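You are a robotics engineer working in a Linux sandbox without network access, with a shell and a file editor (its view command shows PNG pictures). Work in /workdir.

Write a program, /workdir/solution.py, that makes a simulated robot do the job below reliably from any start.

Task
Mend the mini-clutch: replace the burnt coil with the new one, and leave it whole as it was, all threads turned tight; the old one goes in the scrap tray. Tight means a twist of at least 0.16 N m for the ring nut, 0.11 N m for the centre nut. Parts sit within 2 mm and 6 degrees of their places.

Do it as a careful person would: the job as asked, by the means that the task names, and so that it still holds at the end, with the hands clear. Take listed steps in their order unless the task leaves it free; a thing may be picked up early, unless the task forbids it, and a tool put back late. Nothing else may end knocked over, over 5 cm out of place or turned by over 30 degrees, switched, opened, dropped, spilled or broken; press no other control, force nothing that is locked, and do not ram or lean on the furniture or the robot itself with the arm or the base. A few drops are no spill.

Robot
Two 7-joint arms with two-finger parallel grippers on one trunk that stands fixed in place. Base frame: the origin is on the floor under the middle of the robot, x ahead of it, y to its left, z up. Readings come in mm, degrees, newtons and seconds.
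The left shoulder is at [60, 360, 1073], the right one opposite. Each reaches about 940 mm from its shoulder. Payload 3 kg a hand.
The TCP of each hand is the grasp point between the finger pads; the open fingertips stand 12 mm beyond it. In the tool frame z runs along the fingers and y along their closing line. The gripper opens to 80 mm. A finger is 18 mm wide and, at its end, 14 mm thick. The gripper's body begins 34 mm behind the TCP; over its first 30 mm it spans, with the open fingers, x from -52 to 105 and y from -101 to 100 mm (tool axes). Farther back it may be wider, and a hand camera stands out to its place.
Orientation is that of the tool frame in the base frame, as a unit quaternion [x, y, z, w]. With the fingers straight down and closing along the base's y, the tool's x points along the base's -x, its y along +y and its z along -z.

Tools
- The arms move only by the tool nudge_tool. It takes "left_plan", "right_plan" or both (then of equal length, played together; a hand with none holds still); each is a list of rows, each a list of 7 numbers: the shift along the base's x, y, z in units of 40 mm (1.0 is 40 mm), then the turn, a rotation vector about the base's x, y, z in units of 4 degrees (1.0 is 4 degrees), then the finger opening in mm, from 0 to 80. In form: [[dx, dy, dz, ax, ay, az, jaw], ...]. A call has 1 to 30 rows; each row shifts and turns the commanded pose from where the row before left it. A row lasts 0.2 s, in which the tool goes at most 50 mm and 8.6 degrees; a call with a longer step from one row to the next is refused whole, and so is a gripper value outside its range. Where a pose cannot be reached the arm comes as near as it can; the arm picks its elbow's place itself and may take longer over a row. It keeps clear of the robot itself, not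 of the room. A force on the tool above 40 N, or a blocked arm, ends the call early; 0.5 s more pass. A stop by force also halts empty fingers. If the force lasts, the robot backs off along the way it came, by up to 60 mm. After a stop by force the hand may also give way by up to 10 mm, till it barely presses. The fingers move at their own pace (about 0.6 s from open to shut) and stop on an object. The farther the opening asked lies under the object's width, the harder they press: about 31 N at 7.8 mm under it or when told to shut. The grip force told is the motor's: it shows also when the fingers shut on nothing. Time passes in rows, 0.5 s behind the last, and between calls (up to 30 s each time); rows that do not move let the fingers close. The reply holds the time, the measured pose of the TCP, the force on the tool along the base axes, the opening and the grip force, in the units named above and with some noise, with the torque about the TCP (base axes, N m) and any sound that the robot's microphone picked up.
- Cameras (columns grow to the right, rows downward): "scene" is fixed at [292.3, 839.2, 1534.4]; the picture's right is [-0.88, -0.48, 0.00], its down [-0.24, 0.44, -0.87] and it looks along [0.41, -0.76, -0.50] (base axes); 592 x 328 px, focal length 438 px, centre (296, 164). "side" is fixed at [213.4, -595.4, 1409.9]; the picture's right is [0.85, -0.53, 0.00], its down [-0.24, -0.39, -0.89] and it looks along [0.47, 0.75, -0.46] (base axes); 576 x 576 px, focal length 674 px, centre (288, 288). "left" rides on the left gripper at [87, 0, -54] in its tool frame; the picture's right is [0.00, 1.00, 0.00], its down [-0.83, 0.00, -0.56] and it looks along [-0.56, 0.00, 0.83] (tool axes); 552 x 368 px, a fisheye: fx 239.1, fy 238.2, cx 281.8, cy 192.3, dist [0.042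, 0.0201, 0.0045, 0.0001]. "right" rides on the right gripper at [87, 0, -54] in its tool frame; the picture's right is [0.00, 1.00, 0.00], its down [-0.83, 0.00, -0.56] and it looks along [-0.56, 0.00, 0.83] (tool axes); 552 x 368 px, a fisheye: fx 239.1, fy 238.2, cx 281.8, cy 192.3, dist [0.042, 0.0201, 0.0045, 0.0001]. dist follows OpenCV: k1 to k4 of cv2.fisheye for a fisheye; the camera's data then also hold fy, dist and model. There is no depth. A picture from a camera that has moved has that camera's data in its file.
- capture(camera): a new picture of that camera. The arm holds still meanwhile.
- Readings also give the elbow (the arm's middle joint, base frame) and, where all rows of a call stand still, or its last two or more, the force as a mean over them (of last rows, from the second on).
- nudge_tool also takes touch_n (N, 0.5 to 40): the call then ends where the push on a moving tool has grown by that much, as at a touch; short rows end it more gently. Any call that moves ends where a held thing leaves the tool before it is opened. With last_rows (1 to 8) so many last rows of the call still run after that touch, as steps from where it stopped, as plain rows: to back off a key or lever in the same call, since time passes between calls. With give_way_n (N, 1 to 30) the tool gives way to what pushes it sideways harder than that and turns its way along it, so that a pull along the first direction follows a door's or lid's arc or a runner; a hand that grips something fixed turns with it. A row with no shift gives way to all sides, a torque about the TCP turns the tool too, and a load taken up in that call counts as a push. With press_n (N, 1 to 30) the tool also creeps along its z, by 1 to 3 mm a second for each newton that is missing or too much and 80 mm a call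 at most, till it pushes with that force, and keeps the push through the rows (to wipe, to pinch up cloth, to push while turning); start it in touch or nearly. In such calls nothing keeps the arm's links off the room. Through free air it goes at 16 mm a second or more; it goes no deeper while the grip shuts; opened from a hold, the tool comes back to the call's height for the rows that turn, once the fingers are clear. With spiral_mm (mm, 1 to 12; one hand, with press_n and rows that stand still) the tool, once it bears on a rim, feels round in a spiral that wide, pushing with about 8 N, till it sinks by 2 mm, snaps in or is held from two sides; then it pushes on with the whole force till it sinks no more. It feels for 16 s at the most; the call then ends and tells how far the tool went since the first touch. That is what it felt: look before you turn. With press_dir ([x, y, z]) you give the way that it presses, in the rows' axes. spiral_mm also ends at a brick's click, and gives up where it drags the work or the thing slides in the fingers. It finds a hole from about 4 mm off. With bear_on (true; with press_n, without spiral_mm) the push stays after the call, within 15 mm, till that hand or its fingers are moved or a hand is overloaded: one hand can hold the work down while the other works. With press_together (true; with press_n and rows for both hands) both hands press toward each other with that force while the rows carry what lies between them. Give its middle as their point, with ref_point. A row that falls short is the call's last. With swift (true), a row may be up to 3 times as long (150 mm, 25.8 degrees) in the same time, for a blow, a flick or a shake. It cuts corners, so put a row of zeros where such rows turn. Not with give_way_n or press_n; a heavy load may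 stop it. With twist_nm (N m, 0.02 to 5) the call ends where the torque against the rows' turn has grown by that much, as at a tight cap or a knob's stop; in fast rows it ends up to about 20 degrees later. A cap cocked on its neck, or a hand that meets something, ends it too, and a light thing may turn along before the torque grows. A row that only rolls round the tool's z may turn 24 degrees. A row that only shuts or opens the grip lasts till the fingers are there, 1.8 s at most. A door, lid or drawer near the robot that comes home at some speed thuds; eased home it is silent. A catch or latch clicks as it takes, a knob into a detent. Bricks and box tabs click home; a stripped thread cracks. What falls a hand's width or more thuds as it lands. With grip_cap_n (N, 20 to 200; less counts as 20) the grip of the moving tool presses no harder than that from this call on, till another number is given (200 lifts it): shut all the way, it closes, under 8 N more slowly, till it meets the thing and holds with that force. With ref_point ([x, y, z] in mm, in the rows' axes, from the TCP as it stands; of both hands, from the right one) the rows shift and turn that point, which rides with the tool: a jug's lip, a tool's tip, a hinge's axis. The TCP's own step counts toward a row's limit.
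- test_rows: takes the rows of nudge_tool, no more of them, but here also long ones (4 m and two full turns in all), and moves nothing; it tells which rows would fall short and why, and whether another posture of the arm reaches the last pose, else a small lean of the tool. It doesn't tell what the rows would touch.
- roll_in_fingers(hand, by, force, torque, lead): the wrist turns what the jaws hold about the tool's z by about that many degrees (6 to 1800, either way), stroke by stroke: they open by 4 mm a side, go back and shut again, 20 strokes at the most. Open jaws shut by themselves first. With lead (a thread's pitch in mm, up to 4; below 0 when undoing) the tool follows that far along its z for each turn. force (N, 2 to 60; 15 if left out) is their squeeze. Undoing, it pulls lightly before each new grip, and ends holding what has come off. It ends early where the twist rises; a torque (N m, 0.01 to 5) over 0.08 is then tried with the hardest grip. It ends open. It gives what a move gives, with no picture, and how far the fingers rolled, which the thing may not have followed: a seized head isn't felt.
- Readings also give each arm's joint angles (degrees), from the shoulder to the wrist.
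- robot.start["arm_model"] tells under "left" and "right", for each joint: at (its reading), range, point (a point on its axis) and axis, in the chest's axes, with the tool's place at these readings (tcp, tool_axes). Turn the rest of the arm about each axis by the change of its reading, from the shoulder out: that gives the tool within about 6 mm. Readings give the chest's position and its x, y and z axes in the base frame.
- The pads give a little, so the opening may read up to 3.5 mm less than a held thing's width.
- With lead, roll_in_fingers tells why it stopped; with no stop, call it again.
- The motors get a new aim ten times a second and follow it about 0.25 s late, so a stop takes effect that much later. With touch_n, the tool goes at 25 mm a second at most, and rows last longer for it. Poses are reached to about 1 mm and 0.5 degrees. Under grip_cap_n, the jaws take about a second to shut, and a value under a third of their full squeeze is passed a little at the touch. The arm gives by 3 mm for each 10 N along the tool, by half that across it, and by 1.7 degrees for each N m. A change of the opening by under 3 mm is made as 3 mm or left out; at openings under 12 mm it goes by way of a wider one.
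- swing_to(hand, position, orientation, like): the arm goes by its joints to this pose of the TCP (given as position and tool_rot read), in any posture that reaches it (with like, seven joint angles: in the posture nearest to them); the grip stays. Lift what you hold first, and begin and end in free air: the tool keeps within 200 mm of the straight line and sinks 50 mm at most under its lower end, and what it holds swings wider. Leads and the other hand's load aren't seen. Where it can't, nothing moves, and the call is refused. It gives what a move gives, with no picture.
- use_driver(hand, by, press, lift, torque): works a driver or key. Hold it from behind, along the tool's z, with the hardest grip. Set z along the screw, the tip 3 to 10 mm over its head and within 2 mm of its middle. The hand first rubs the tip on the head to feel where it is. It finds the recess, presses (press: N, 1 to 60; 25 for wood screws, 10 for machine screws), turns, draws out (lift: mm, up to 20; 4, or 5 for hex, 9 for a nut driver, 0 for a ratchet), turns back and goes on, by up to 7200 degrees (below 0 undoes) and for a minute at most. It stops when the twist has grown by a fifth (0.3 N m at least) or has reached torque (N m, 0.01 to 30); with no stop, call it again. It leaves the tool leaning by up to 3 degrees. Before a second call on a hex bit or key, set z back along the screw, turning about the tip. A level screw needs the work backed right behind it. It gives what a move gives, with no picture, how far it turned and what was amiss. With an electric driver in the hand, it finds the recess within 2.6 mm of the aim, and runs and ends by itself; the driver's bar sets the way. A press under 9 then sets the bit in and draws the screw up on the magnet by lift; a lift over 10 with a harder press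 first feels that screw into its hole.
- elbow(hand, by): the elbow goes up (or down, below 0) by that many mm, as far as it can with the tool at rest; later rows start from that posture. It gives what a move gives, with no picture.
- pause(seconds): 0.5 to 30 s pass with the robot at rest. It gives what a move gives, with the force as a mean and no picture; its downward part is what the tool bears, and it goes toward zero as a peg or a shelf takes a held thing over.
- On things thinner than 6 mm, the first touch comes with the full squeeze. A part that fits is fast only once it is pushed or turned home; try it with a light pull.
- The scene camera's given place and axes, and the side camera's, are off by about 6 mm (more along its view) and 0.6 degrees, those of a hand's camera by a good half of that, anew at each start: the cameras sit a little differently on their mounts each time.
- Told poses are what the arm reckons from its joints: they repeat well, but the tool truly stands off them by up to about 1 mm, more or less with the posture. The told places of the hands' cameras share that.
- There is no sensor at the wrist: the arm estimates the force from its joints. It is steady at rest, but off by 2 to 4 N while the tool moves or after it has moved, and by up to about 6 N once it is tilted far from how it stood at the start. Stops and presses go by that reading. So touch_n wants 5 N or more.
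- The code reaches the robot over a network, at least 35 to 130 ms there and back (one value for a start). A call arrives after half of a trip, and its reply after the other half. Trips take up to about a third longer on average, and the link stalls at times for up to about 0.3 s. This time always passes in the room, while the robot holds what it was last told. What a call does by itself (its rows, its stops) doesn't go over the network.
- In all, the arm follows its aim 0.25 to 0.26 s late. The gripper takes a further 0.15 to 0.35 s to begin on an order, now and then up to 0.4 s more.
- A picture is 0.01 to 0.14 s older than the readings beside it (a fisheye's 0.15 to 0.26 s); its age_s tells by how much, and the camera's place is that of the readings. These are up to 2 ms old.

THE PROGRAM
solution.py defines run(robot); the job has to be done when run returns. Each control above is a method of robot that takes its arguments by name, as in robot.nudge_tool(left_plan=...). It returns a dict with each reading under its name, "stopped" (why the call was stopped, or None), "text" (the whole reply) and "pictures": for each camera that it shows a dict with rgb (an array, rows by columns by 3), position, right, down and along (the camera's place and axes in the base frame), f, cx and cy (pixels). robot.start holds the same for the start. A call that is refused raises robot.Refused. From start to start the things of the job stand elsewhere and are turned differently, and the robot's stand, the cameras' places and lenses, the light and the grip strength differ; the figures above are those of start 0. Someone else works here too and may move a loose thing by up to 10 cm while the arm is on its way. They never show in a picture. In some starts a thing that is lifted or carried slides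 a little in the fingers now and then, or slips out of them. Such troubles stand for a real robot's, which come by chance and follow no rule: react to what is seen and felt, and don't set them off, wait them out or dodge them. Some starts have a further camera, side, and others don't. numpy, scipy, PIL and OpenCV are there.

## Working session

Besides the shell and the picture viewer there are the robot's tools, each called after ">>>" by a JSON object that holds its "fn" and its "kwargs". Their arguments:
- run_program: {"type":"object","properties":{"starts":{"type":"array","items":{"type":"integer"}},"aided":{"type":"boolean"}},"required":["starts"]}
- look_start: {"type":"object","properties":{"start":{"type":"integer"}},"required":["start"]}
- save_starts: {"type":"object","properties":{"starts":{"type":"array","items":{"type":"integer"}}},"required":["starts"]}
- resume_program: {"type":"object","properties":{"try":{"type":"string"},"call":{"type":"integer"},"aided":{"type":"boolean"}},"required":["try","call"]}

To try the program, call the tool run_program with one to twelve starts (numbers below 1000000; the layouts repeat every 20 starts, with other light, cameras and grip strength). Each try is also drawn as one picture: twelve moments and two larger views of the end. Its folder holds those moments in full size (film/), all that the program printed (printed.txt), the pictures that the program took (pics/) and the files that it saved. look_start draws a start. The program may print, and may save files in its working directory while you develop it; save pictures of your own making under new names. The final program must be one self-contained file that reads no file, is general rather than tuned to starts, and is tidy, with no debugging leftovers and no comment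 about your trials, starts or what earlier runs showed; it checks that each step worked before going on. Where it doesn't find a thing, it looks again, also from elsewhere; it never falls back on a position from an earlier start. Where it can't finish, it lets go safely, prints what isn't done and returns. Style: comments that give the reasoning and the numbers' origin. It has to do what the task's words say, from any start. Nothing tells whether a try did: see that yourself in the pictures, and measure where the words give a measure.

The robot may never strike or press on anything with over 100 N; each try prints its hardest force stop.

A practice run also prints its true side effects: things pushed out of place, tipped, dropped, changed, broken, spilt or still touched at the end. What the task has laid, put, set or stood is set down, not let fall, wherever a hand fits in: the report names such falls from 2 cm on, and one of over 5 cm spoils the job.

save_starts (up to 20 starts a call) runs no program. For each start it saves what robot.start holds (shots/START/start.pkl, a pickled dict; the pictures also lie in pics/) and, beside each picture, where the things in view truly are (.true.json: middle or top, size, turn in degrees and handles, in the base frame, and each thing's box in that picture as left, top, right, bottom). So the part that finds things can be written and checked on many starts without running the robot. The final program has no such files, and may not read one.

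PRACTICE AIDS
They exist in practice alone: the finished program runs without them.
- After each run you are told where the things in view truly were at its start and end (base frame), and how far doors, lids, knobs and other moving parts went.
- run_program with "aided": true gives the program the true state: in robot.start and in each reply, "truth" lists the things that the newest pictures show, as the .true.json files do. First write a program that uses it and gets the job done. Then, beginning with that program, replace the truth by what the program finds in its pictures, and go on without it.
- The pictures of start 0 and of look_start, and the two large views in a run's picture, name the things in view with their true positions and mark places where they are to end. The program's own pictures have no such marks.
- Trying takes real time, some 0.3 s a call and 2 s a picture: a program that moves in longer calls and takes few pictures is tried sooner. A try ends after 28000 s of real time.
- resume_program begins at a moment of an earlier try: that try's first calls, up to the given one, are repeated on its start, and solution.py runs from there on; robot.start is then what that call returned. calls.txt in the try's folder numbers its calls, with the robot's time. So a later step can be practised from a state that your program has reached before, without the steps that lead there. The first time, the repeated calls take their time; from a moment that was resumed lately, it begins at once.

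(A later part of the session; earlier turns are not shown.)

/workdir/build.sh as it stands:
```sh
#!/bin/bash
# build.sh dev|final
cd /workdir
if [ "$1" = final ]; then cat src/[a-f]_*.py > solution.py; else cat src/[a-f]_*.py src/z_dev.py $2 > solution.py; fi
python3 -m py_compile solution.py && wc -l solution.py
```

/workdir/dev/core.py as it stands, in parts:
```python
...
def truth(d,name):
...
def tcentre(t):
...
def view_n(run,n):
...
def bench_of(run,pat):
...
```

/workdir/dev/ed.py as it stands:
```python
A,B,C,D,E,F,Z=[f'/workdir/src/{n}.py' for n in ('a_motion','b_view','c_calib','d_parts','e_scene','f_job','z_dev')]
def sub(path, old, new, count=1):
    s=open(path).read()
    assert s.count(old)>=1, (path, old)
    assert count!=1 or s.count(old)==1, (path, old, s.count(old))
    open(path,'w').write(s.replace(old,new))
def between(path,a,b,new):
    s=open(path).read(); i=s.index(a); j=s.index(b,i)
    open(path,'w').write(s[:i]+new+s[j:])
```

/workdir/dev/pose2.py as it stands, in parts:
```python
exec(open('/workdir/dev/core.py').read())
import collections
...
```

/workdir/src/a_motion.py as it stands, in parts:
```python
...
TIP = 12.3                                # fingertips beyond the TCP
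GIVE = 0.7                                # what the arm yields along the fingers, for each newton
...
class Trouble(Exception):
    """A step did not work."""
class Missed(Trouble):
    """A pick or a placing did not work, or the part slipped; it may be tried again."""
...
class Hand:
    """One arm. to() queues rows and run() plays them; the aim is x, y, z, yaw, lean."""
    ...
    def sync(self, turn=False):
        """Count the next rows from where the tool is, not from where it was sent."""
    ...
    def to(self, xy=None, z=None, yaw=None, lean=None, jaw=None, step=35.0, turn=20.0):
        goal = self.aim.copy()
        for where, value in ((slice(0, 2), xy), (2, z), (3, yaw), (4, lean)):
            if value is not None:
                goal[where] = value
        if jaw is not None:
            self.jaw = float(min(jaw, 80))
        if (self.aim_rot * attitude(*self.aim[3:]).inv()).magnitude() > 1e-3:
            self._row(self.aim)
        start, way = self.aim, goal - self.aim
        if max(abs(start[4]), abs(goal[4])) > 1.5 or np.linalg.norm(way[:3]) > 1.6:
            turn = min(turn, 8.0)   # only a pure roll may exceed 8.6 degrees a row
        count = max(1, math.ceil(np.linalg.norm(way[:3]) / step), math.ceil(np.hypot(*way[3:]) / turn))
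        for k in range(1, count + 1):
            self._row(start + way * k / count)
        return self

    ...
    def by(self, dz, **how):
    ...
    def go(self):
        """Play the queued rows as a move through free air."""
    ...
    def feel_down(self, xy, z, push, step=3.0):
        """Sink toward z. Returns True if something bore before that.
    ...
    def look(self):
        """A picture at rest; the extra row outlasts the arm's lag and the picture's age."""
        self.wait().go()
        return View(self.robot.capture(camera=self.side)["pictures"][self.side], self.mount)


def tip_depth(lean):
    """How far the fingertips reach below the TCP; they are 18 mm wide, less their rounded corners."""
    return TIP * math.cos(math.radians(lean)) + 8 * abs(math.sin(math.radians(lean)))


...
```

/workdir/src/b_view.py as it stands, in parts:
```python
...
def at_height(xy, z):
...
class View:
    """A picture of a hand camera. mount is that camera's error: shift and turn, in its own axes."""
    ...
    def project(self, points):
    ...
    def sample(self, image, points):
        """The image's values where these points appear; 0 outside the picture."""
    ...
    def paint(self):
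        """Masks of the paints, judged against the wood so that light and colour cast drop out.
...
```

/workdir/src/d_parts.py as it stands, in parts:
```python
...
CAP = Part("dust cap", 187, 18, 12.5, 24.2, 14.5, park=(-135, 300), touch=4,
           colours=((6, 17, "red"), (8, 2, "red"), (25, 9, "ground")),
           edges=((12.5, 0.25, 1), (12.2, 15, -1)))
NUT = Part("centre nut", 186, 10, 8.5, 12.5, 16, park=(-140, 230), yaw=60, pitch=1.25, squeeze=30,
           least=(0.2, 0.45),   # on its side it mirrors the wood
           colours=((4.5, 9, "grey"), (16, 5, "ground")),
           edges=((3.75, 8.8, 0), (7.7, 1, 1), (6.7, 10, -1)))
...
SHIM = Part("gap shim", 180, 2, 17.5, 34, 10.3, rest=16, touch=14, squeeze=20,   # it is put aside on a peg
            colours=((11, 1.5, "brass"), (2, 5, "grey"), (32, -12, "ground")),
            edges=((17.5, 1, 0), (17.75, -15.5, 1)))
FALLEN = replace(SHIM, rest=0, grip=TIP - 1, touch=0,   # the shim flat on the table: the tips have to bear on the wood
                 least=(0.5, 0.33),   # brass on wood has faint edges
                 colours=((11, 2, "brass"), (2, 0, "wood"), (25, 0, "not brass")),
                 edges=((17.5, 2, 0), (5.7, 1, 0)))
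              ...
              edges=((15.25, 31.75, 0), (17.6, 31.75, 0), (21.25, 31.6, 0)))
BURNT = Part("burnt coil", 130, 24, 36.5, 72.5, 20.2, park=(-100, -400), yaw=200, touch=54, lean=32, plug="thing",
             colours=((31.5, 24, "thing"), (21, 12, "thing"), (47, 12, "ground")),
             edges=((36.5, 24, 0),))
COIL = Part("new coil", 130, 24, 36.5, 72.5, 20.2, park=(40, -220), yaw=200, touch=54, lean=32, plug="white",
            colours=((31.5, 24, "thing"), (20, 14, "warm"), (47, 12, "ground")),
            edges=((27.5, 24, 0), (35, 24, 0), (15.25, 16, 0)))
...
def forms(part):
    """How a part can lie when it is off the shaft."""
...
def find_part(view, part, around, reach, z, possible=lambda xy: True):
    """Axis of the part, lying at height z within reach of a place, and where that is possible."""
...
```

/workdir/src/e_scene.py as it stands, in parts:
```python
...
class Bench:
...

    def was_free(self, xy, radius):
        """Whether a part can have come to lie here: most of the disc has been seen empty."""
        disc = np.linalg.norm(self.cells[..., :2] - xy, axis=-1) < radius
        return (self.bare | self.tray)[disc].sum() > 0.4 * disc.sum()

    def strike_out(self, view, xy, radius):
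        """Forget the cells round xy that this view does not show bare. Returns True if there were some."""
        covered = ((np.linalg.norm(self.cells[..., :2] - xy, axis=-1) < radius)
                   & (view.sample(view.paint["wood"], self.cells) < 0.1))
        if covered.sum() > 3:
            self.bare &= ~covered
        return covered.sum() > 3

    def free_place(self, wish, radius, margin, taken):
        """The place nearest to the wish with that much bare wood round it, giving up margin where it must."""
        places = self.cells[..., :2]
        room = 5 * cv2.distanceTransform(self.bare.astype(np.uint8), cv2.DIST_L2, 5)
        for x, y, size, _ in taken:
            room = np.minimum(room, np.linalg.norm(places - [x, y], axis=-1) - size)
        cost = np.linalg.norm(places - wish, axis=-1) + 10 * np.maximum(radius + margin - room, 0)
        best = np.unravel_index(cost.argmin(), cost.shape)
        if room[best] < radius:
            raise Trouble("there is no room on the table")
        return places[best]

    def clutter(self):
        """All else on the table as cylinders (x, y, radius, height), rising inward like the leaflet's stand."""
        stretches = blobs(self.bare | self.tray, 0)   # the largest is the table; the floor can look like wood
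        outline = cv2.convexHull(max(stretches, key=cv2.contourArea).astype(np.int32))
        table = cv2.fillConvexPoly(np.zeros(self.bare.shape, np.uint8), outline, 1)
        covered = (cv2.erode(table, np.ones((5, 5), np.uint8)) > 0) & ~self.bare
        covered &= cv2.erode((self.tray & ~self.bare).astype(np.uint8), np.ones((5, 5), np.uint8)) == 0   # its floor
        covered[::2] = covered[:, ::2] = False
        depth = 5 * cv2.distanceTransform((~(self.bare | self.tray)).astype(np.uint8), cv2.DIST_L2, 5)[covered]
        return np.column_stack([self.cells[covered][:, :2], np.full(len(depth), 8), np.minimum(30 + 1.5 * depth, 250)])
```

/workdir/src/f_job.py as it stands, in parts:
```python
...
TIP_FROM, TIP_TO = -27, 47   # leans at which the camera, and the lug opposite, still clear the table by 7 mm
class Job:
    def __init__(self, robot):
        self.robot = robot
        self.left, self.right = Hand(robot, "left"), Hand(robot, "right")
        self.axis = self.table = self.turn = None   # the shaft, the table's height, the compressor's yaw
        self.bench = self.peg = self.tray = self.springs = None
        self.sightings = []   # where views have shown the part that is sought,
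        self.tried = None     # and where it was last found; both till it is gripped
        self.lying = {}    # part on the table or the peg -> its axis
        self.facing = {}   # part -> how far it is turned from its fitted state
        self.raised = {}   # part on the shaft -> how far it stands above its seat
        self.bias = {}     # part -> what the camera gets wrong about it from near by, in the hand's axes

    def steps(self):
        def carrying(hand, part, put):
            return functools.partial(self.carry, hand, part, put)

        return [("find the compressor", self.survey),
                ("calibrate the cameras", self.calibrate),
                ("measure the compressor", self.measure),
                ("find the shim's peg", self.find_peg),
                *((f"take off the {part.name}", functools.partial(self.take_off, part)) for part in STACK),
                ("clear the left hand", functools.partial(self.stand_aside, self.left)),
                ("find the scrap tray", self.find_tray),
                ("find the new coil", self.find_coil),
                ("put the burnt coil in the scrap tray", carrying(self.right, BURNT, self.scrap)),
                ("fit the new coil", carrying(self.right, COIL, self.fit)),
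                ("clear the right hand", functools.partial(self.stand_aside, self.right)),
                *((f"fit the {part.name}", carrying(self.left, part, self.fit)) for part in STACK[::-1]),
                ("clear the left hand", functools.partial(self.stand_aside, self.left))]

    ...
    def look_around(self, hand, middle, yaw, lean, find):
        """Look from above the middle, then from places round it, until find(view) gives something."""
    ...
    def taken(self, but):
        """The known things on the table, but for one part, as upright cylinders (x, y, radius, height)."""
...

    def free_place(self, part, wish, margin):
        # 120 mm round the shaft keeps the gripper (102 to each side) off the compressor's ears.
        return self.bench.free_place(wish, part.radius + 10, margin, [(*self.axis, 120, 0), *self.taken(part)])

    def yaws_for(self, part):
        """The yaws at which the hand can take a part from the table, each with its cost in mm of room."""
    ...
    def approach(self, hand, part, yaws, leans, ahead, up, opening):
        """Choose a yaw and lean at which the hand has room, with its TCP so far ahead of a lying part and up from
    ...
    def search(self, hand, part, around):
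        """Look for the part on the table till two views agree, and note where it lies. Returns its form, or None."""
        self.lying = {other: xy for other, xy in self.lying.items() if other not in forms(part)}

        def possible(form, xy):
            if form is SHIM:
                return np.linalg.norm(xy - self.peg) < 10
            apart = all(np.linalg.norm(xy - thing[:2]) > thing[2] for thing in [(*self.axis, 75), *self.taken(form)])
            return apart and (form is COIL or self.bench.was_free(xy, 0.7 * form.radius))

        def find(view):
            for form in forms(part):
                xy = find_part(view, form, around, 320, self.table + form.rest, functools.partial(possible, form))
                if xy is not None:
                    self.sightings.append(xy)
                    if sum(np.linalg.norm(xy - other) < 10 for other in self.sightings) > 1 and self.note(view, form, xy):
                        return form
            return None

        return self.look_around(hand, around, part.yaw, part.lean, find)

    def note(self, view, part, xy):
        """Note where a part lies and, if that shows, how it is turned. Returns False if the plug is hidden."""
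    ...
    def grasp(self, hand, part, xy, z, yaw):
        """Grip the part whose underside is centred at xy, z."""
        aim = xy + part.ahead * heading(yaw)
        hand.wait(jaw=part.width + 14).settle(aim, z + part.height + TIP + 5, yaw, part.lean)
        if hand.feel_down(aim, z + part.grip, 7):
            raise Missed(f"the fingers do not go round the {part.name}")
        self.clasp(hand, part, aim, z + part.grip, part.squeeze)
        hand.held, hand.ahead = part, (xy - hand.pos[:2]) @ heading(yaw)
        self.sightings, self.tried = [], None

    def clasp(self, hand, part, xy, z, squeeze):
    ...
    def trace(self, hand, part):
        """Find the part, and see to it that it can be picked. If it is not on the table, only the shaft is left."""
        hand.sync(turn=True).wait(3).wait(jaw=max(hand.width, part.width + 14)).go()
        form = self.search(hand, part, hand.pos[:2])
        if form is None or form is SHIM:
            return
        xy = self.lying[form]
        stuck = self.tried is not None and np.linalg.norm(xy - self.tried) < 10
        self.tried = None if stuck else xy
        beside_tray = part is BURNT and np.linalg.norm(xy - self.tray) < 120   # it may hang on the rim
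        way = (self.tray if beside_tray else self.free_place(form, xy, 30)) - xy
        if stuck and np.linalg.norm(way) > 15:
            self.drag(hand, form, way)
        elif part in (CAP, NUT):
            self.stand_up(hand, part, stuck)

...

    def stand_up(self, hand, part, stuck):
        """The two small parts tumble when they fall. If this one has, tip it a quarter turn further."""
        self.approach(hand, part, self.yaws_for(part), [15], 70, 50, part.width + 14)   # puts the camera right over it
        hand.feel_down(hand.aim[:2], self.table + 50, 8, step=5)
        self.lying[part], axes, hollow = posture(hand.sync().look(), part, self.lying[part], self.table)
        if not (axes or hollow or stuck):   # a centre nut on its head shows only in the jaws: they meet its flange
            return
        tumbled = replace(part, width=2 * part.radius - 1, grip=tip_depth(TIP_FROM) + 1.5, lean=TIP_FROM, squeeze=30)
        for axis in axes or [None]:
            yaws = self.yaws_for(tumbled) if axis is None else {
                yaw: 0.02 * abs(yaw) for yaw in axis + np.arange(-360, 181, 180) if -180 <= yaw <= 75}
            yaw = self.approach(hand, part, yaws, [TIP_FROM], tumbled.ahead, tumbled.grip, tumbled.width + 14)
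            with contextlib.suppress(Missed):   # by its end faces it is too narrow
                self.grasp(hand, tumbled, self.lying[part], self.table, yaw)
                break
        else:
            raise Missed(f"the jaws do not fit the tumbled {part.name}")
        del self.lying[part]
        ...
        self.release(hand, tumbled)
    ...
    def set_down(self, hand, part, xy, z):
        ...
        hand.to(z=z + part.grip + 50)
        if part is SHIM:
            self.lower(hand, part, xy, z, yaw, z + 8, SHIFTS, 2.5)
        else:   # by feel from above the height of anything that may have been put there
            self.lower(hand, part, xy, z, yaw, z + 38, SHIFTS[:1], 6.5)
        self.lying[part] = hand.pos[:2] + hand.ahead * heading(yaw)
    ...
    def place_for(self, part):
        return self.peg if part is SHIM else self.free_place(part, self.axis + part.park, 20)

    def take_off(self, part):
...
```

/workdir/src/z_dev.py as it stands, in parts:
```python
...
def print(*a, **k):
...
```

```bash
cd /workdir && cat > dev/e1.py <<'EOF'
exec(open('/workdir/dev/ed.py').read())
sub(A,'''        count = max(1, math.ceil(np.linalg.norm(way[:3]) / step), math.ceil(np.hypot(*way[3:]) / turn))
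''','''        # Downward no faster than 20 mm a row, so that the force stop would catch a bump in good time.
        count = math.ceil(max(1, np.linalg.norm(way[:3]) / step, -way[2] / 20, np.hypot(*way[3:]) / turn))
''')
sub(A,'''        return View(self.robot.capture(camera=self.side)["pictures"][self.side], self.mount)
''','''        return View(self.robot.capture(camera=self.side)["pictures"][self.side], self.mount)

    def hides(self, view, point):
        """Whether a finger, some 25 pixels in radius, is in the line of sight to this point."""
        fingers = [[0, side * (self.width / 2 + 7), z] for side in (-1, 1) for z in (-25, -10, 5)]
        return np.linalg.norm(view.project(self.pos + self.rot.apply(fingers)) - view.project(point), axis=1).min() < 25
''')
sub(D,'''lean=32, plug="thing",
''','''lean=32, plug="thing",
             least=(0.6, 0.36),   # black on the tray's orange has faint edges
''')
between(E,'    def free_place(self, wish','    def clutter','''    def tray_floor(self):
        """The tray less its rim."""
        return cv2.erode((self.tray & ~self.bare).astype(np.uint8), np.ones((5, 5), np.uint8)) > 0

    def room(self, free, taken):
        """For each cell, how far it is from what is not free and from the cylinders (x, y, radius, height)."""
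        room = 5 * cv2.distanceTransform(free.astype(np.uint8), cv2.DIST_L2, 5)
        for x, y, size, _ in taken:
            room = np.minimum(room, self.distance([x, y]) - size)
        return room

    def free_place(self, wish, radius, margin, taken):
        """The place nearest to the wish with that much bare wood round it, giving up margin where it must."""
        room = self.room(self.bare, taken)
        cost = self.distance(wish) + 10 * np.maximum(radius + margin - room, 0)
        best = np.unravel_index(cost.argmin(), cost.shape)
        if room[best] < radius:
            raise Trouble("there is no room on the table")
        return self.cells[best][:2]

    def way_out(self, xy, enough, taken):
        """The room at xy, and the way toward enough of it: three steps of 15 mm at most, so it crosses nothing."""
        room, goal = np.minimum(self.room(self.bare | self.tray_floor(), taken), enough), xy
        for _ in range(3):
            gain = np.where(self.distance(goal) < 16, room - 0.3 * self.distance(goal), -np.inf)
            goal = self.cells[np.unravel_index(gain.argmax(), gain.shape)][:2]
        return room.flat[self.distance(xy).argmin()], goal - xy

''')
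sub(E,'''        covered = (cv2.erode(table, np.ones((5, 5), np.uint8)) > 0) & ~self.bare
        covered &= cv2.erode((self.tray & ~self.bare).astype(np.uint8), np.ones((5, 5), np.uint8)) == 0   # its floor
''','''        covered = (cv2.erode(table, np.ones((5, 5), np.uint8)) > 0) & ~self.bare & ~self.tray_floor()
''')
sub(E,'''    def was_free(self, xy, radius):''','''    def distance(self, xy):
        return np.linalg.norm(self.cells[..., :2] - xy, axis=-1)

    def was_free(self, xy, radius):''')
sub(E,'''        disc = np.linalg.norm(self.cells[..., :2] - xy, axis=-1) < radius
''','''        disc = self.distance(xy) < radius
''')
sub(E,'''        covered = ((np.linalg.norm(self.cells[..., :2] - xy, axis=-1) < radius)
                   & (view.sample(view.paint["wood"], self.cells) < 0.1))
''','''        covered = (self.distance(xy) < radius) & (view.sample(view.paint["wood"], self.cells) < 0.1)
''')
sub(F,'''        self.sightings = []   # where views have shown the part that is sought,
        self.tried = None     # and where it was last found; both till it is gripped
''','''        self.trail = []    # where a part was missed, and then found, since the last good grip
''')
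sub(F,'''        self.sightings, self.tried = [], None
''','''        self.trail = []
''')
sub(F,'''    def free_place(self, part, wish, margin):
        # 120 mm round the shaft keeps the gripper (102 to each side) off the compressor's ears.
        return self.bench.free_place(wish, part.radius + 10, margin, [(*self.axis, 120, 0), *self.taken(part)])
''','''    def shunned(self, part):
        """Where this part should not lie. 120 mm round the shaft keeps the gripper off the compressor's ears."""
        return [(*self.axis, 120, 0), *self.taken(part)]
''')
sub(F,'''        return self.peg if part is SHIM else self.free_place(part, self.axis + part.park, 20)
''','''        if part is SHIM:
            return self.peg
        return self.bench.free_place(self.axis + part.park, part.radius + 10, 20, self.shunned(part))
''')
between(F,'        def possible(form, xy):','        return self.look_around(hand, around','''        sightings = []

        def possible(view, form, xy):
            if form is SHIM:
                return np.linalg.norm(xy - self.peg) < 10
            apart = all(np.linalg.norm(xy - thing[:2]) > thing[2] for thing in [(*self.axis, 75), *self.taken(form)])
            shown = not hand.hides(view, at_height(xy, self.table + form.height))
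            return apart and shown and (form is COIL or self.bench.was_free(xy, 0.7 * form.radius))

        def find(view):
            for form in forms(part):
                xy = find_part(view, form, around, 320, self.table + form.rest, functools.partial(possible, view, form))
                if xy is not None:
                    if any(np.linalg.norm(xy - other) < 10 for other in sightings) and self.note(view, form, xy):
                        return form
                    sightings.append(xy)
            return None

''')
sub(F,'''if other not in forms(part)}

        sightings = []
''','''if other not in forms(part)}
        sightings = []
''')
between(F,'        form = self.search(hand, part, hand.pos[:2])','    def stand_up','''        self.trail = self.trail or [hand.pos[:2]]
        form = self.search(hand, part, self.trail[-1])
        if form is None or form is SHIM:
            return
        xy = self.lying[form]
        again = sum(np.linalg.norm(xy - other) < 10 for other in self.trail[1:]) % 2 == 1
        self.trail.append(xy)
        room, way = self.bench.way_out(xy, form.radius + 35, self.shunned(form))
        # Picking and sliding take turns. Sliding is first where the part may hang on the peg's foot or the tray's rim.
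        askew = form in (FALLEN, BURNT) and room < form.radius
        if again != askew and np.linalg.norm(way) > 10:
            self.drag(hand, form, way)
        elif part in (CAP, NUT):
            self.stand_up(hand, part, again)

    def drag(self, hand, part, way):
        """Slide a part that lies against something into the open: the fingertips hold it better than the wood does."""
        yaws, leans = ({part.yaw: 0}, [part.lean]) if part.lean else (self.yaws_for(part), [TIP_FROM, 0, TIP_TO])
        xy = self.lying[part]
        self.approach(hand, part, yaws, leans, 0, part.height + TIP + 2, part.touch)
        hand.feel_down(xy, self.table + tip_depth(hand.lean) - 2, 6)
        hand.sync().by(-GIVE * 7, step=2).go()
        hand.to(xy + way, step=4).run(touch_n=20)
        hand.sync().by(30, step=10).go()
        raise Missed(f"the {part.name} had to be slid into the open")

''')
EOF
python3 dev/e1.py && ./build.sh dev && cat > dev/t1.py <<'EOF'
exec(open('/workdir/dev/core.py').read())
class H: pass
for run in sorted(glob.glob('/workdir/runs/042_*')):
    fs=sorted(glob.glob(run+'/c*search-look_around_burntcoil.pkl'))
    if not fs: continue
    st,b=bench_of(run,'burnt'); out=[]
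    for f in fs[:14]:
        n=int(os.path.basename(f)[1:4]); v,d=view_n(run,n)
        h=H(); h.pos=np.array(d['right_position']); h.rot=Rotation.from_quat(d['right_tool_rot']); h.width=d['right_grip_width']
        t=truth(d,'burnt coil')
        pos=lambda xy: np.linalg.norm(xy-st['axis'])>75 and b.was_free(xy,25) and not Hand.hides(h,v,at_height(xy,st['table']+24)) and all(np.linalg.norm(xy-p)>50 for p in st['lying'].values())
        xy=find_part(v,BURNT,h.pos[:2],320,st['table'],pos)
        out.append(f"{n}:{None if xy is None else np.round(xy).astype(int)}/{None if t is None else (np.round(tcentre(t)[:2]).astype(int),t.get('tilt'))}".replace('array',''))
        if xy is not None: out[-1]+=' way'+str(np.round(np.r_[b.way_out(xy,71,[(*st['axis'],120,0)])]))
    print(run,'tray',st['tray']); print('  '+'\n  '.join(out))
EOF
python3 dev/t1.py
```

```text
1318 solution.py
/workdir/runs/042_start0 tray [614.54 -89.97]
  353:None/(([653,  15]), 29)
  355:None/(([653,  15]), 29)
  357:[652  16]/(([653,  15]), 29) way[ 18. -38.  12.]
  365:[653  17]/(([653,  15]), 29) way[ 18. -39.  11.]
  376:None/(([651,  11]), 27)
  378:None/(([651,  11]), 27)
  380:None/(([651,  11]), 27)
  382:[651  13]/(([651,  11]), 27) way[ 20. -37.  16.]
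  390:[651  13]/(([651,  11]), 27) way[ 20. -38.  15.]
  401:None/(([649,   7]), 26)
  408:None/(([649,   7]), 26)
  410:None/(([649,   7]), 26)
  412:None/(([649,   7]), 26)
  414:None/(([649,   7]), 26)
/workdir/runs/042_start12 tray [ 614.74 -139.75]
  475:[624 -37]/(([624, -39]), 30) way[ 20. -25.  19.]
  477:None/(([624, -39]), 30)
  479:[625 -37]/(([624, -39]), 30) way[ 20. -26.  20.]
  487:[625 -36]/(([624, -39]), 30) way[ 20. -26.  19.]
  497:[623 -21]/(([621, -19]), 0) way[ 27. -34.   9.]
  499:[622 -21]/(([621, -19]), 0) way[ 27. -33.   9.]
/workdir/runs/042_start17 tray [ 615.31 -139.85]
  416:[ 630 -123]/(([ 630, -123]), 0) way[ 45. -13.   0.]
  418:[ 630 -122]/(([ 630, -123]), 0) way[ 45. -13.  -0.]
/workdir/runs/042_start18 tray [613.91 -41.21]
  473:[634  -3]/(([636,  -2]), 0) way[ 35. -19. -23.]
  475:[635  -2]/(([636,  -2]), 0) way[ 35. -19. -24.]
/workdir/runs/042_start21 tray [ 614.77 -141.62]
  433:[652 -41]/(([651, -42]), 30) way[15. -9.  8.]
  435:None/(([651, -42]), 30)
  437:[653 -40]/(([651, -42]), 30) way[ 20. -10.   7.]
  445:[652 -40]/(([651, -42]), 30) way[ 20. -10.   7.]
  456:[ 612 -101]/(([ 612, -102]), 25) way[ 40.   0. -22.]
  458:None/(([ 612, -102]), 25)
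  466:[ 613 -100]/(([ 612, -102]), 25) way[ 35.   0. -23.]
  476:[ 614 -112]/(([ 613, -114]), 25) way[ 50.  -1. -11.]
  478:None/(([ 613, -114]), 25)
  488:[ 614 -112]/(([ 613, -114]), 25) way[ 50.  -1. -11.]
  499:[ 614 -103]/(([ 613, -101]), 0) way[ 40.  -1. -20.]
/workdir/runs/042_start3 tray [ 614.14 -140.63]
  417:[ 640 -106]/(([ 645, -107]), 15) way[ 35. -24. -17.]
  419:[645 -92]/(([ 645, -107]), 15) way[ 29. -29. -31.]
  421:[ 647 -104]/(([ 645, -107]), 15) way[ 30. -31. -19.]
  423:[ 641 -112]/(([ 645, -107]), 15) way[ 35. -25. -11.]
  425:[ 646 -108]/(([ 645, -107]), 15) way[ 30. -30. -15.]
  427:[647 -89]/(([ 645, -107]), 15) way[ 25. -26. -30.]
  434:None/(([ 645, -107]), 15)
  436:[ 638 -116]/(([ 645, -107]), 15) way[ 40. -22.  -7.]
  438:None/(([ 645, -107]), 15)
  440:None/(([ 645, -107]), 15)
  442:None/(([ 645, -107]), 15)
  444:[ 639 -109]/(([ 645, -107]), 15) way[ 35. -23. -14.]
  451:None/(([ 645, -107]), 15)
  459:None/(([ 645, -107]), 15)
```

```bash
cd /workdir && cat > dev/t2.py <<'EOF'
exec(open('/workdir/dev/core.py').read())
class H: pass
import glob
for least in ((0.6,0.36),(0.45,0.33),(0.35,0.3)):
  B2=replace(BURNT,least=least); tot=np.zeros(3,int)
  for run in sorted(glob.glob('/workdir/runs/04[12]_*')):
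    fs=sorted(glob.glob(run+'/c*search-look_around_burntcoil.pkl'))
    if not fs: continue
    st,b=bench_of(run,'burnt'); out=''
    for f in fs[:40]:
        n=int(os.path.basename(f)[1:4]); v,d=view_n(run,n)
        h=H(); h.pos=np.array(d['right_position']); h.rot=Rotation.from_quat(d['right_tool_rot']); h.width=d['right_grip_width']
        t=truth(d,'burnt coil')
        pos=lambda xy: np.linalg.norm(xy-st['axis'])>75 and b.was_free(xy,25) and not Hand.hides(h,v,at_height(xy,st['table']+24)) and all(np.linalg.norm(xy-p)>50 for p in st['lying'].values())
        xy=find_part(v,B2,h.pos[:2] if t is None else tcentre(t)[:2]+[20,20],320,st['table'],pos)
        k=1 if xy is None else 0 if t is not None and np.linalg.norm(xy-tcentre(t)[:2])<22 else 2
        tot[k]+=1; out+='+.X'[k]
    print(run[-12:],out)
  print(least,tot)
EOF
python3 dev/t2.py
```

```text
/041_start12 +++.....+...+++++++++++++++
s/041_start3 ++++++.+++.++++++++++X++++++
s/042_start0 ..++...++.....++++.......
/042_start12 +.++++
/042_start17 ++
/042_start18 ++
/042_start21 +.+++.++.++
s/042_start3 ++++++.++..+.X+X.X+.X++++++
(0.6, 0.36) [86 37  5]
/041_start12 +++.+...++.++++++++++++++++
s/041_start3 ++++++.+++.++++++++++X++++++
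s/042_start0 +.+++X++++..X++++++...+..
/042_start12 +X++++
/042_start17 ++
/042_start18 ++
/042_start21 +X+++++++++
s/042_start3 ++++++.++.++.X+XXX+.X++++++
(0.45, 0.33) [99 19 10]
/041_start12 +++++++X++.++++++++++++++++
s/041_start3 ++++++X+++.++++++++++X++++++
s/042_start0 +X+++X++++..X++++++..X++.
/042_start12 +X++++
/042_start17 ++
/042_start18 ++
/042_start21 +X+++++++++
s/042_start3 ++++++X++X++XX+XXX+XX++++++
(0.35, 0.3) [103   7  18]
```

```bash
cd /workdir && python3 - <<'EOF'
exec(open('/workdir/dev/ed.py').read())
sub(D,'least=(0.6, 0.36),','least=(0.45, 0.33),')
EOF
./build.sh dev && python3 -m pyflakes solution.py 2>/dev/null | head
```

```text
1318 solution.py
```

>>> {"fn": "run_program", "kwargs": {"starts": [6,11,27,35,39,50,51,55,57,58,61,65], "aided": true}}

```text
start 6: the program ran to its end; ended at 1055 s after 532 calls; force stops 0; side effects: none; picture: runs/043_start6/film.png
truly, at the start (base frame, mm): new coil middle [758.0, -65.0, 852.0], turned -91.0 degrees; six-rib pulley middle [720.0, 90.0, 992.0], turned -90.0 degrees; clutch plate middle [720.0, 90.0, 1013.0], turned -90.0 degrees; dust cap middle [720.0, 90.0, 1036.0], turned -90.0 degrees; burnt coil middle [705.0, 90.0, 982.0], turned -90.0 degrees; scrap top [615.0, -140.0, 844.0], turned -90.0 degrees; scrap tray middle [615.0, -140.0, 855.0], turned -90.0 degrees
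truly, at the end (base frame, mm): new coil middle [706.0, 90.0, 982.0], turned -90.0 degrees; six-rib pulley middle [720.0, 90.0, 992.0], turned -90.0 degrees; clutch plate middle [720.0, 90.0, 1013.0], turned -91.0 degrees; dust cap middle [720.0, 90.0, 1036.0], turned -90.0 degrees; burnt coil middle [618.0, -141.0, 856.0], turned -100.0 degrees; scrap top [615.0, -140.0, 844.0], turned -90.0 degrees; scrap tray middle [615.0, -140.0, 855.0], turned -90.0 degrees
truly, parts that move: spare ring pliers grip turns from 0 (shut) to 9 (open) degrees: -0 at the start, -0 to -0 on the way, -0 at the end
the clutch plate slipped out of the fingers; trying again
The clutch is whole again with the new coil, and the burnt one is in the tray.

start 11: the program ran to its end; ended at 815 s after 477 calls; force stops 1, the hardest at 40 N; side effects: none; picture: runs/043_start11/film.png
truly, at the start (base frame, mm): new coil middle [778.0, -170.0, 852.0], turned -81.0 degrees; six-rib pulley middle [720.0, 40.0, 992.0], turned -90.0 degrees; clutch plate middle [720.0, 40.0, 1013.0], turned -90.0 degrees; dust cap middle [720.0, 40.0, 1036.0], turned -90.0 degrees; burnt coil middle [705.0, 40.0, 982.0], turned -90.0 degrees; scrap top [615.0, -190.0, 844.0], turned -90.0 degrees
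truly, at the end (base frame, mm): new coil middle [706.0, 40.0, 982.0], turned -90.0 degrees; six-rib pulley middle [720.0, 40.0, 992.0], turned -90.0 degrees; gap shim middle [596.0, 105.0, 857.0], turned -89.0 degrees; clutch plate middle [680.0, 348.0, 853.0], turned -90.0 degrees; ring nut middle [635.0, 206.0, 845.0], turned 128.0 degrees; centre nut middle [580.0, 273.0, 845.0], turned 120.0 degrees; dust cap middle [585.0, 342.0, 849.0], turned -90.0 degrees; burnt coil middle [620.0, -192.0, 856.0], turned -100.0 degrees; scrap top [615.0, -190.0, 844.0], turned -90.0 degrees; leaflet middle [956.0, 154.0, 973.0], turned -86.0 degrees; scrap tray middle [615.0, -190.0, 855.0], turned -90.0 degrees
truly, parts that move: spare ring pliers grip turns from 0 (shut) to 9 (open) degrees: -0 at the start, -0 to -0 on the way, -0 at the end
the left arm was stopped on its way; trying again
the left arm falls short of its aim; trying again
the left arm falls short of its aim; trying again
the left arm falls short of its aim; trying again
the left arm falls short of its aim; trying again
the left arm falls short of its aim; trying again
the left arm falls short of its aim; trying again
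the left arm falls short of its aim; trying again
the left arm falls short of its aim; trying again
the left arm falls short of its aim; trying again
the left arm falls short of its aim; trying again
the left arm falls short of its aim; trying again
Stopped: twelve tries with the pulley have failed.
Not done: fit the pulley; fit the ring nut; fit the gap shim; fit the clutch plate; fit the centre nut; fit the dust cap; clear the left hand.

start 27: the program ran to its end; ended at 1179 s after 600 calls; force stops 0; side effects: none; picture: runs/043_start27/film.png
truly, at the start (base frame, mm): new coil middle [768.0, -64.0, 852.0], turned -116.0 degrees; six-rib pulley middle [720.0, 140.0, 992.0], turned -90.0 degrees; clutch plate middle [720.0, 140.0, 1013.0], turned -90.0 degrees; dust cap middle [720.0, 140.0, 1036.0], turned -90.0 degrees; burnt coil middle [705.0, 140.0, 982.0], turned -90.0 degrees; scrap top [615.0, -90.0, 844.0], turned -90.0 degrees
truly, at the end (base frame, mm): new coil middle [706.0, 140.0, 982.0], turned -91.0 degrees; six-rib pulley middle [720.0, 140.0, 992.0], turned -90.0 degrees; clutch plate middle [720.0, 140.0, 1013.0], turned -90.0 degrees; dust cap middle [720.0, 140.0, 1036.0], turned 172.0 degrees; burnt coil middle [619.0, -91.0, 856.0], turned -100.0 degrees; scrap top [615.0, -90.0, 844.0], turned -90.0 degrees; scrap tray middle [615.0, -90.0, 855.0], turned -90.0 degrees
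truly, parts that move: spare ring pliers grip turns from 0 (shut) to 9 (open) degrees: -0 at the start, -0 to -0 on the way, -0 at the end
the dust cap slipped out of the fingers; trying again
the dust cap had tumbled; trying again
the dust cap had tumbled; trying again
the ring nut is not where it was; trying again
The clutch is whole again with the new coil, and the burnt one is in the tray.

start 35: the program ran to its end; ended at 1018 s after 523 calls; force stops 0; side effects: none; picture: runs/043_start35/film.png
truly, at the start (base frame, mm): new coil middle [784.0, -188.0, 852.0], turned -112.0 degrees; six-rib pulley middle [720.0, 40.0, 992.0], turned -90.0 degrees; clutch plate middle [720.0, 40.0, 1013.0], turned -90.0 degrees; dust cap middle [720.0, 40.0, 1036.0], turned -90.0 degrees; burnt coil middle [705.0, 40.0, 982.0], turned -90.0 degrees; scrap top [615.0, -190.0, 844.0], turned -90.0 degrees
truly, at the end (base frame, mm): new coil middle [705.0, 40.0, 982.0], turned -90.0 degrees; six-rib pulley middle [720.0, 40.0, 992.0], turned -90.0 degrees; clutch plate middle [720.0, 40.0, 1013.0], turned -91.0 degrees; dust cap middle [720.0, 40.0, 1036.0], turned -108.0 degrees; burnt coil middle [619.0, -190.0, 856.0], turned -100.0 degrees; scrap top [615.0, -190.0, 844.0], turned -90.0 degrees; scrap tray middle [615.0, -190.0, 855.0], turned -90.0 degrees
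truly, parts that move: spare ring pliers grip turns from 0 (shut) to 9 (open) degrees: -0 at the start, -0 to -0 on the way, -0 at the end
The clutch is whole again with the new coil, and the burnt one is in the tray.

start 39: the program ran to its end; ended at 1090 s after 547 calls; force stops 0; side effects: none; picture: runs/043_start39/film.png
truly, at the start (base frame, mm): new coil middle [759.0, -140.0, 852.0], turned -83.0 degrees; six-rib pulley middle [720.0, 90.0, 992.0], turned -90.0 degrees; clutch plate middle [720.0, 90.0, 1013.0], turned -90.0 degrees; dust cap middle [720.0, 90.0, 1036.0], turned -90.0 degrees; burnt coil middle [705.0, 90.0, 982.0], turned -90.0 degrees; scrap top [615.0, -140.0, 844.0], turned -90.0 degrees
truly, at the end (base frame, mm): new coil middle [706.0, 90.0, 982.0], turned -89.0 degrees; six-rib pulley middle [720.0, 90.0, 992.0], turned -89.0 degrees; clutch plate middle [720.0, 90.0, 1013.0], turned -89.0 degrees; dust cap middle [720.0, 90.0, 1036.0], turned -90.0 degrees; burnt coil middle [618.0, -141.0, 856.0], turned -100.0 degrees; scrap top [615.0, -140.0, 844.0], turned -90.0 degrees; scrap tray middle [615.0, -140.0, 855.0], turned -90.0 degrees
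truly, parts that move: spare ring pliers grip turns from 0 (shut) to 9 (open) degrees: -0 at the start, -0 to -0 on the way, -0 at the end
the ring nut slipped out of the fingers; trying again
The clutch is whole again with the new coil, and the burnt one is in the tray.

start 50: the program ran to its end; ended at 556 s after 326 calls; force stops 0; side effects: cl plate on the floor; picture: runs/043_start50/film.png
truly, at the start (base frame, mm): new coil middle [766.0, -84.0, 852.0], turned -96.0 degrees; six-rib pulley middle [720.0, 90.0, 992.0], turned -90.0 degrees; clutch plate middle [720.0, 90.0, 1013.0], turned -90.0 degrees; dust cap middle [720.0, 90.0, 1036.0], turned -90.0 degrees; burnt coil middle [705.0, 90.0, 982.0], turned -90.0 degrees; scrap top [615.0, -140.0, 844.0], turned -90.0 degrees; scrap tray middle [615.0, -140.0, 855.0], turned -90.0 degrees
truly, at the end (base frame, mm): new coil middle [766.0, -84.0, 852.0], turned -96.0 degrees; six-rib pulley middle [720.0, 90.0, 992.0], turned -90.0 degrees; gap shim middle [720.0, 90.0, 1021.0], turned -101.0 degrees; clutch plate middle [602.0, 989.0, 13.0], turned 176.0 degrees; ring nut middle [720.0, 90.0, 1013.0], turned -90.0 degrees; centre nut middle [579.0, 317.0, 845.0], turned 121.0 degrees; dust cap middle [584.0, 387.0, 849.0], turned -90.0 degrees; burnt coil middle [705.0, 90.0, 982.0], turned -90.0 degrees; scrap top [615.0, -140.0, 844.0], turned -90.0 degrees; scrap tray middle [615.0, -140.0, 855.0], turned -90.0 degrees; leaflet middle [984.0, 186.0, 973.0], turned -88.0 degrees
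truly, parts that move: spare ring pliers grip turns from 0 (shut) to 9 (open) degrees: -0 at the start, -0 to -0 on the way, -0 at the end
the clutch plate slipped out of the fingers; trying again
the clutch plate is not on the shaft; trying again
the clutch plate is not on the shaft; trying again
the clutch plate is not on the shaft; trying again
the clutch plate is not on the shaft; trying again
the clutch plate is not on the shaft; trying again
the clutch plate is not on the shaft; trying again
the clutch plate is not on the shaft; trying again
the clutch plate is not on the shaft; trying again
the clutch plate is not on the shaft; trying again
the clutch plate is not on the shaft; trying again
the clutch plate is not on the shaft; trying again
Stopped: twelve tries with the clutch plate have failed.
Not done: take off the clutch plate; take off the gap shim; take off the ring nut; take off the pulley; clear the left hand; find the scrap tray; find the new coil; put the burnt coil in the scrap tray; fit the new coil; clear the right hand; fit the pulley; fit the ring nut; fit the gap shim; fit the clutch plate; fit the centre nut; fit the dust cap; clear the left hand.

start 51: the program ran to its end; ended at 868 s after 488 calls; force stops 1, the hardest at 40 N; side effects: none; picture: runs/043_start51/film.png
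truly, at the start (base frame, mm): new coil middle [778.0, -170.0, 852.0], turned -81.0 degrees; six-rib pulley middle [720.0, 40.0, 992.0], turned -90.0 degrees; clutch plate middle [720.0, 40.0, 1013.0], turned -90.0 degrees; dust cap middle [720.0, 40.0, 1036.0], turned -90.0 degrees; burnt coil middle [705.0, 40.0, 982.0], turned -90.0 degrees; scrap top [615.0, -190.0, 844.0], turned -90.0 degrees
truly, at the end (base frame, mm): new coil middle [706.0, 40.0, 982.0], turned -90.0 degrees; six-rib pulley middle [720.0, 40.0, 992.0], turned -90.0 degrees; gap shim middle [595.0, 105.0, 857.0], turned -97.0 degrees; clutch plate middle [678.0, 348.0, 853.0], turned -90.0 degrees; ring nut middle [633.0, 203.0, 845.0], turned 126.0 degrees; centre nut middle [578.0, 268.0, 845.0], turned 120.0 degrees; dust cap middle [583.0, 338.0, 849.0], turned -90.0 degrees; burnt coil middle [620.0, -192.0, 856.0], turned -101.0 degrees; scrap top [615.0, -190.0, 844.0], turned -90.0 degrees; leaflet middle [956.0, 154.0, 973.0], turned -86.0 degrees; scrap tray middle [615.0, -190.0, 855.0], turned -90.0 degrees
truly, parts that move: spare ring pliers grip turns from 0 (shut) to 9 (open) degrees: -0 at the start, -0 to -0 on the way, -0 at the end
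the left arm was stopped on its way; trying again
the left arm falls short of its aim; trying again
the hand does not get to the pulley; trying again
the hand does not get to the pulley; trying again
the hand does not get to the pulley; trying again
the left arm falls short of its aim; trying again
the hand does not get to the pulley; trying again
the left arm falls short of its aim; trying again
the left arm falls short of its aim; trying again
the left arm falls short of its aim; trying again
the left arm falls short of its aim; trying again
the hand does not get to the pulley; trying again
Stopped: twelve tries with the pulley have failed.
Not done: fit the pulley; fit the ring nut; fit the gap shim; fit the clutch plate; fit the centre nut; fit the dust cap; clear the left hand.

start 55: the program ran to its end; ended at 1117 s after 583 calls; force stops 0; side effects: none; picture: runs/043_start55/film.png
truly, at the start (base frame, mm): new coil middle [784.0, -188.0, 852.0], turned -112.0 degrees; six-rib pulley middle [720.0, 40.0, 992.0], turned -90.0 degrees; clutch plate middle [720.0, 40.0, 1013.0], turned -90.0 degrees; dust cap middle [720.0, 40.0, 1036.0], turned -90.0 degrees; burnt coil middle [705.0, 40.0, 982.0], turned -90.0 degrees; scrap top [615.0, -190.0, 844.0], turned -90.0 degrees; leaflet middle [927.0, 149.0, 973.0], turned -92.0 degrees; scrap tray middle [615.0, -190.0, 855.0], turned -90.0 degrees
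truly, at the end (base frame, mm): new coil middle [705.0, 40.0, 982.0], turned -91.0 degrees; six-rib pulley middle [720.0, 40.0, 992.0], turned -97.0 degrees; clutch plate middle [720.0, 40.0, 1013.0], turned -91.0 degrees; dust cap middle [720.0, 40.0, 1036.0], turned -90.0 degrees; burnt coil middle [618.0, -191.0, 856.0], turned -100.0 degrees; scrap top [615.0, -190.0, 844.0], turned -90.0 degrees; scrap tray middle [615.0, -190.0, 855.0], turned -90.0 degrees
truly, parts that move: spare ring pliers grip turns from 0 (shut) to 9 (open) degrees: -0 at the start, -0 to -0 on the way, -0 at the end
the ring nut slipped out of the fingers; trying again
the pulley slipped out of the fingers; trying again
the new coil slipped out of the fingers; trying again
the ring nut is not where it was; trying again
The clutch is whole again with the new coil, and the burnt one is in the tray.

start 57: the program ran to its end; ended at 1132 s after 572 calls; force stops 0; side effects: none; picture: runs/043_start57/film.png
truly, at the start (base frame, mm): new coil middle [766.0, -151.0, 852.0], turned -91.0 degrees; six-rib pulley middle [720.0, 90.0, 992.0], turned -90.0 degrees; clutch plate middle [720.0, 90.0, 1013.0], turned -90.0 degrees; dust cap middle [720.0, 90.0, 1036.0], turned -90.0 degrees; burnt coil middle [705.0, 90.0, 982.0], turned -90.0 degrees; scrap top [615.0, -140.0, 844.0], turned -90.0 degrees
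truly, at the end (base frame, mm): new coil middle [706.0, 90.0, 982.0], turned -89.0 degrees; six-rib pulley middle [720.0, 90.0, 992.0], turned -90.0 degrees; clutch plate middle [720.0, 90.0, 1013.0], turned -91.0 degrees; dust cap middle [720.0, 90.0, 1036.0], turned -110.0 degrees; burnt coil middle [619.0, -139.0, 856.0], turned -100.0 degrees; scrap top [615.0, -140.0, 844.0], turned -90.0 degrees; scrap tray middle [615.0, -140.0, 855.0], turned -90.0 degrees
truly, parts that move: spare ring pliers grip turns from 0 (shut) to 9 (open) degrees: -0 at the start, -0 to -0 on the way, -0 at the end
the new coil is not where it was; trying again
the pulley slipped out of the fingers; trying again
the ring nut slipped out of the fingers; trying again
The clutch is whole again with the new coil, and the burnt one is in the tray.

start 58: the program ran to its end; ended at 1073 s after 556 calls; force stops 0; side effects: none; picture: runs/043_start58/film.png
truly, at the start (base frame, mm): new coil middle [783.0, 33.0, 852.0], turned -84.0 degrees; six-rib pulley middle [720.0, 190.0, 992.0], turned -90.0 degrees; clutch plate middle [720.0, 190.0, 1013.0], turned -90.0 degrees; dust cap middle [720.0, 190.0, 1036.0], turned -90.0 degrees; burnt coil middle [705.0, 190.0, 982.0], turned -90.0 degrees; scrap top [615.0, -40.0, 844.0], turned -90.0 degrees
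truly, at the end (base frame, mm): new coil middle [705.0, 190.0, 982.0], turned -90.0 degrees; six-rib pulley middle [720.0, 190.0, 992.0], turned -90.0 degrees; clutch plate middle [720.0, 190.0, 1013.0], turned -90.0 degrees; dust cap middle [720.0, 190.0, 1036.0], turned -90.0 degrees; burnt coil middle [619.0, -42.0, 856.0], turned -100.0 degrees; scrap top [615.0, -40.0, 844.0], turned -90.0 degrees; scrap tray middle [615.0, -40.0, 855.0], turned -90.0 degrees
truly, parts that move: spare ring pliers grip turns from 0 (shut) to 9 (open) degrees: -0 at the start, -0 to -0 on the way, -0 at the end
the ring nut slipped out of the fingers; trying again
the ring nut slipped out of the fingers; trying again
The clutch is whole again with the new coil, and the burnt one is in the tray.

start 61: the program ran to its end; ended at 1026 s after 518 calls; force stops 0; side effects: none; picture: runs/043_start61/film.png
truly, at the start (base frame, mm): new coil middle [791.0, -103.0, 852.0], turned -96.0 degrees; six-rib pulley middle [720.0, 90.0, 992.0], turned -90.0 degrees; clutch plate middle [720.0, 90.0, 1013.0], turned -90.0 degrees; dust cap middle [720.0, 90.0, 1036.0], turned -90.0 degrees; burnt coil middle [705.0, 90.0, 982.0], turned -90.0 degrees; scrap top [615.0, -140.0, 844.0], turned -90.0 degrees; scrap tray middle [615.0, -140.0, 855.0], turned -90.0 degrees
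truly, at the end (base frame, mm): new coil middle [706.0, 90.0, 982.0], turned -89.0 degrees; six-rib pulley middle [720.0, 90.0, 992.0], turned -89.0 degrees; clutch plate middle [720.0, 90.0, 1013.0], turned -91.0 degrees; dust cap middle [720.0, 90.0, 1036.0], turned -68.0 degrees; burnt coil middle [619.0, -142.0, 856.0], turned -100.0 degrees; scrap top [615.0, -140.0, 844.0], turned -90.0 degrees; scrap tray middle [615.0, -140.0, 855.0], turned -90.0 degrees
truly, parts that move: spare ring pliers grip turns from 0 (shut) to 9 (open) degrees: -0 at the start, -0 to -0 on the way, -0 at the end
The clutch is whole again with the new coil, and the burnt one is in the tray.

start 65: the program ran to its end; ended at 1028 s after 508 calls; force stops 0; side effects: none; picture: runs/043_start65/film.png
truly, at the start (base frame, mm): new coil middle [773.0, -73.0, 852.0], turned -88.0 degrees; six-rib pulley middle [720.0, 90.0, 992.0], turned -90.0 degrees; clutch plate middle [720.0, 90.0, 1013.0], turned -90.0 degrees; dust cap middle [720.0, 90.0, 1036.0], turned -90.0 degrees; burnt coil middle [705.0, 90.0, 982.0], turned -90.0 degrees; scrap top [615.0, -140.0, 844.0], turned -90.0 degrees
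truly, at the end (base frame, mm): new coil middle [706.0, 90.0, 982.0], turned -90.0 degrees; six-rib pulley middle [720.0, 90.0, 992.0], turned -90.0 degrees; clutch plate middle [720.0, 90.0, 1013.0], turned -90.0 degrees; dust cap middle [720.0, 90.0, 1036.0], turned -90.0 degrees; burnt coil middle [618.0, -140.0, 856.0], turned -100.0 degrees; scrap top [615.0, -140.0, 844.0], turned -90.0 degrees; scrap tray middle [615.0, -140.0, 855.0], turned -90.0 degrees
truly, parts that move: spare ring pliers grip turns from 0 (shut) to 9 (open) degrees: -0 at the start, -0 to -0 on the way, -0 at the end
The clutch is whole again with the new coil, and the burnt one is in the tray.
```

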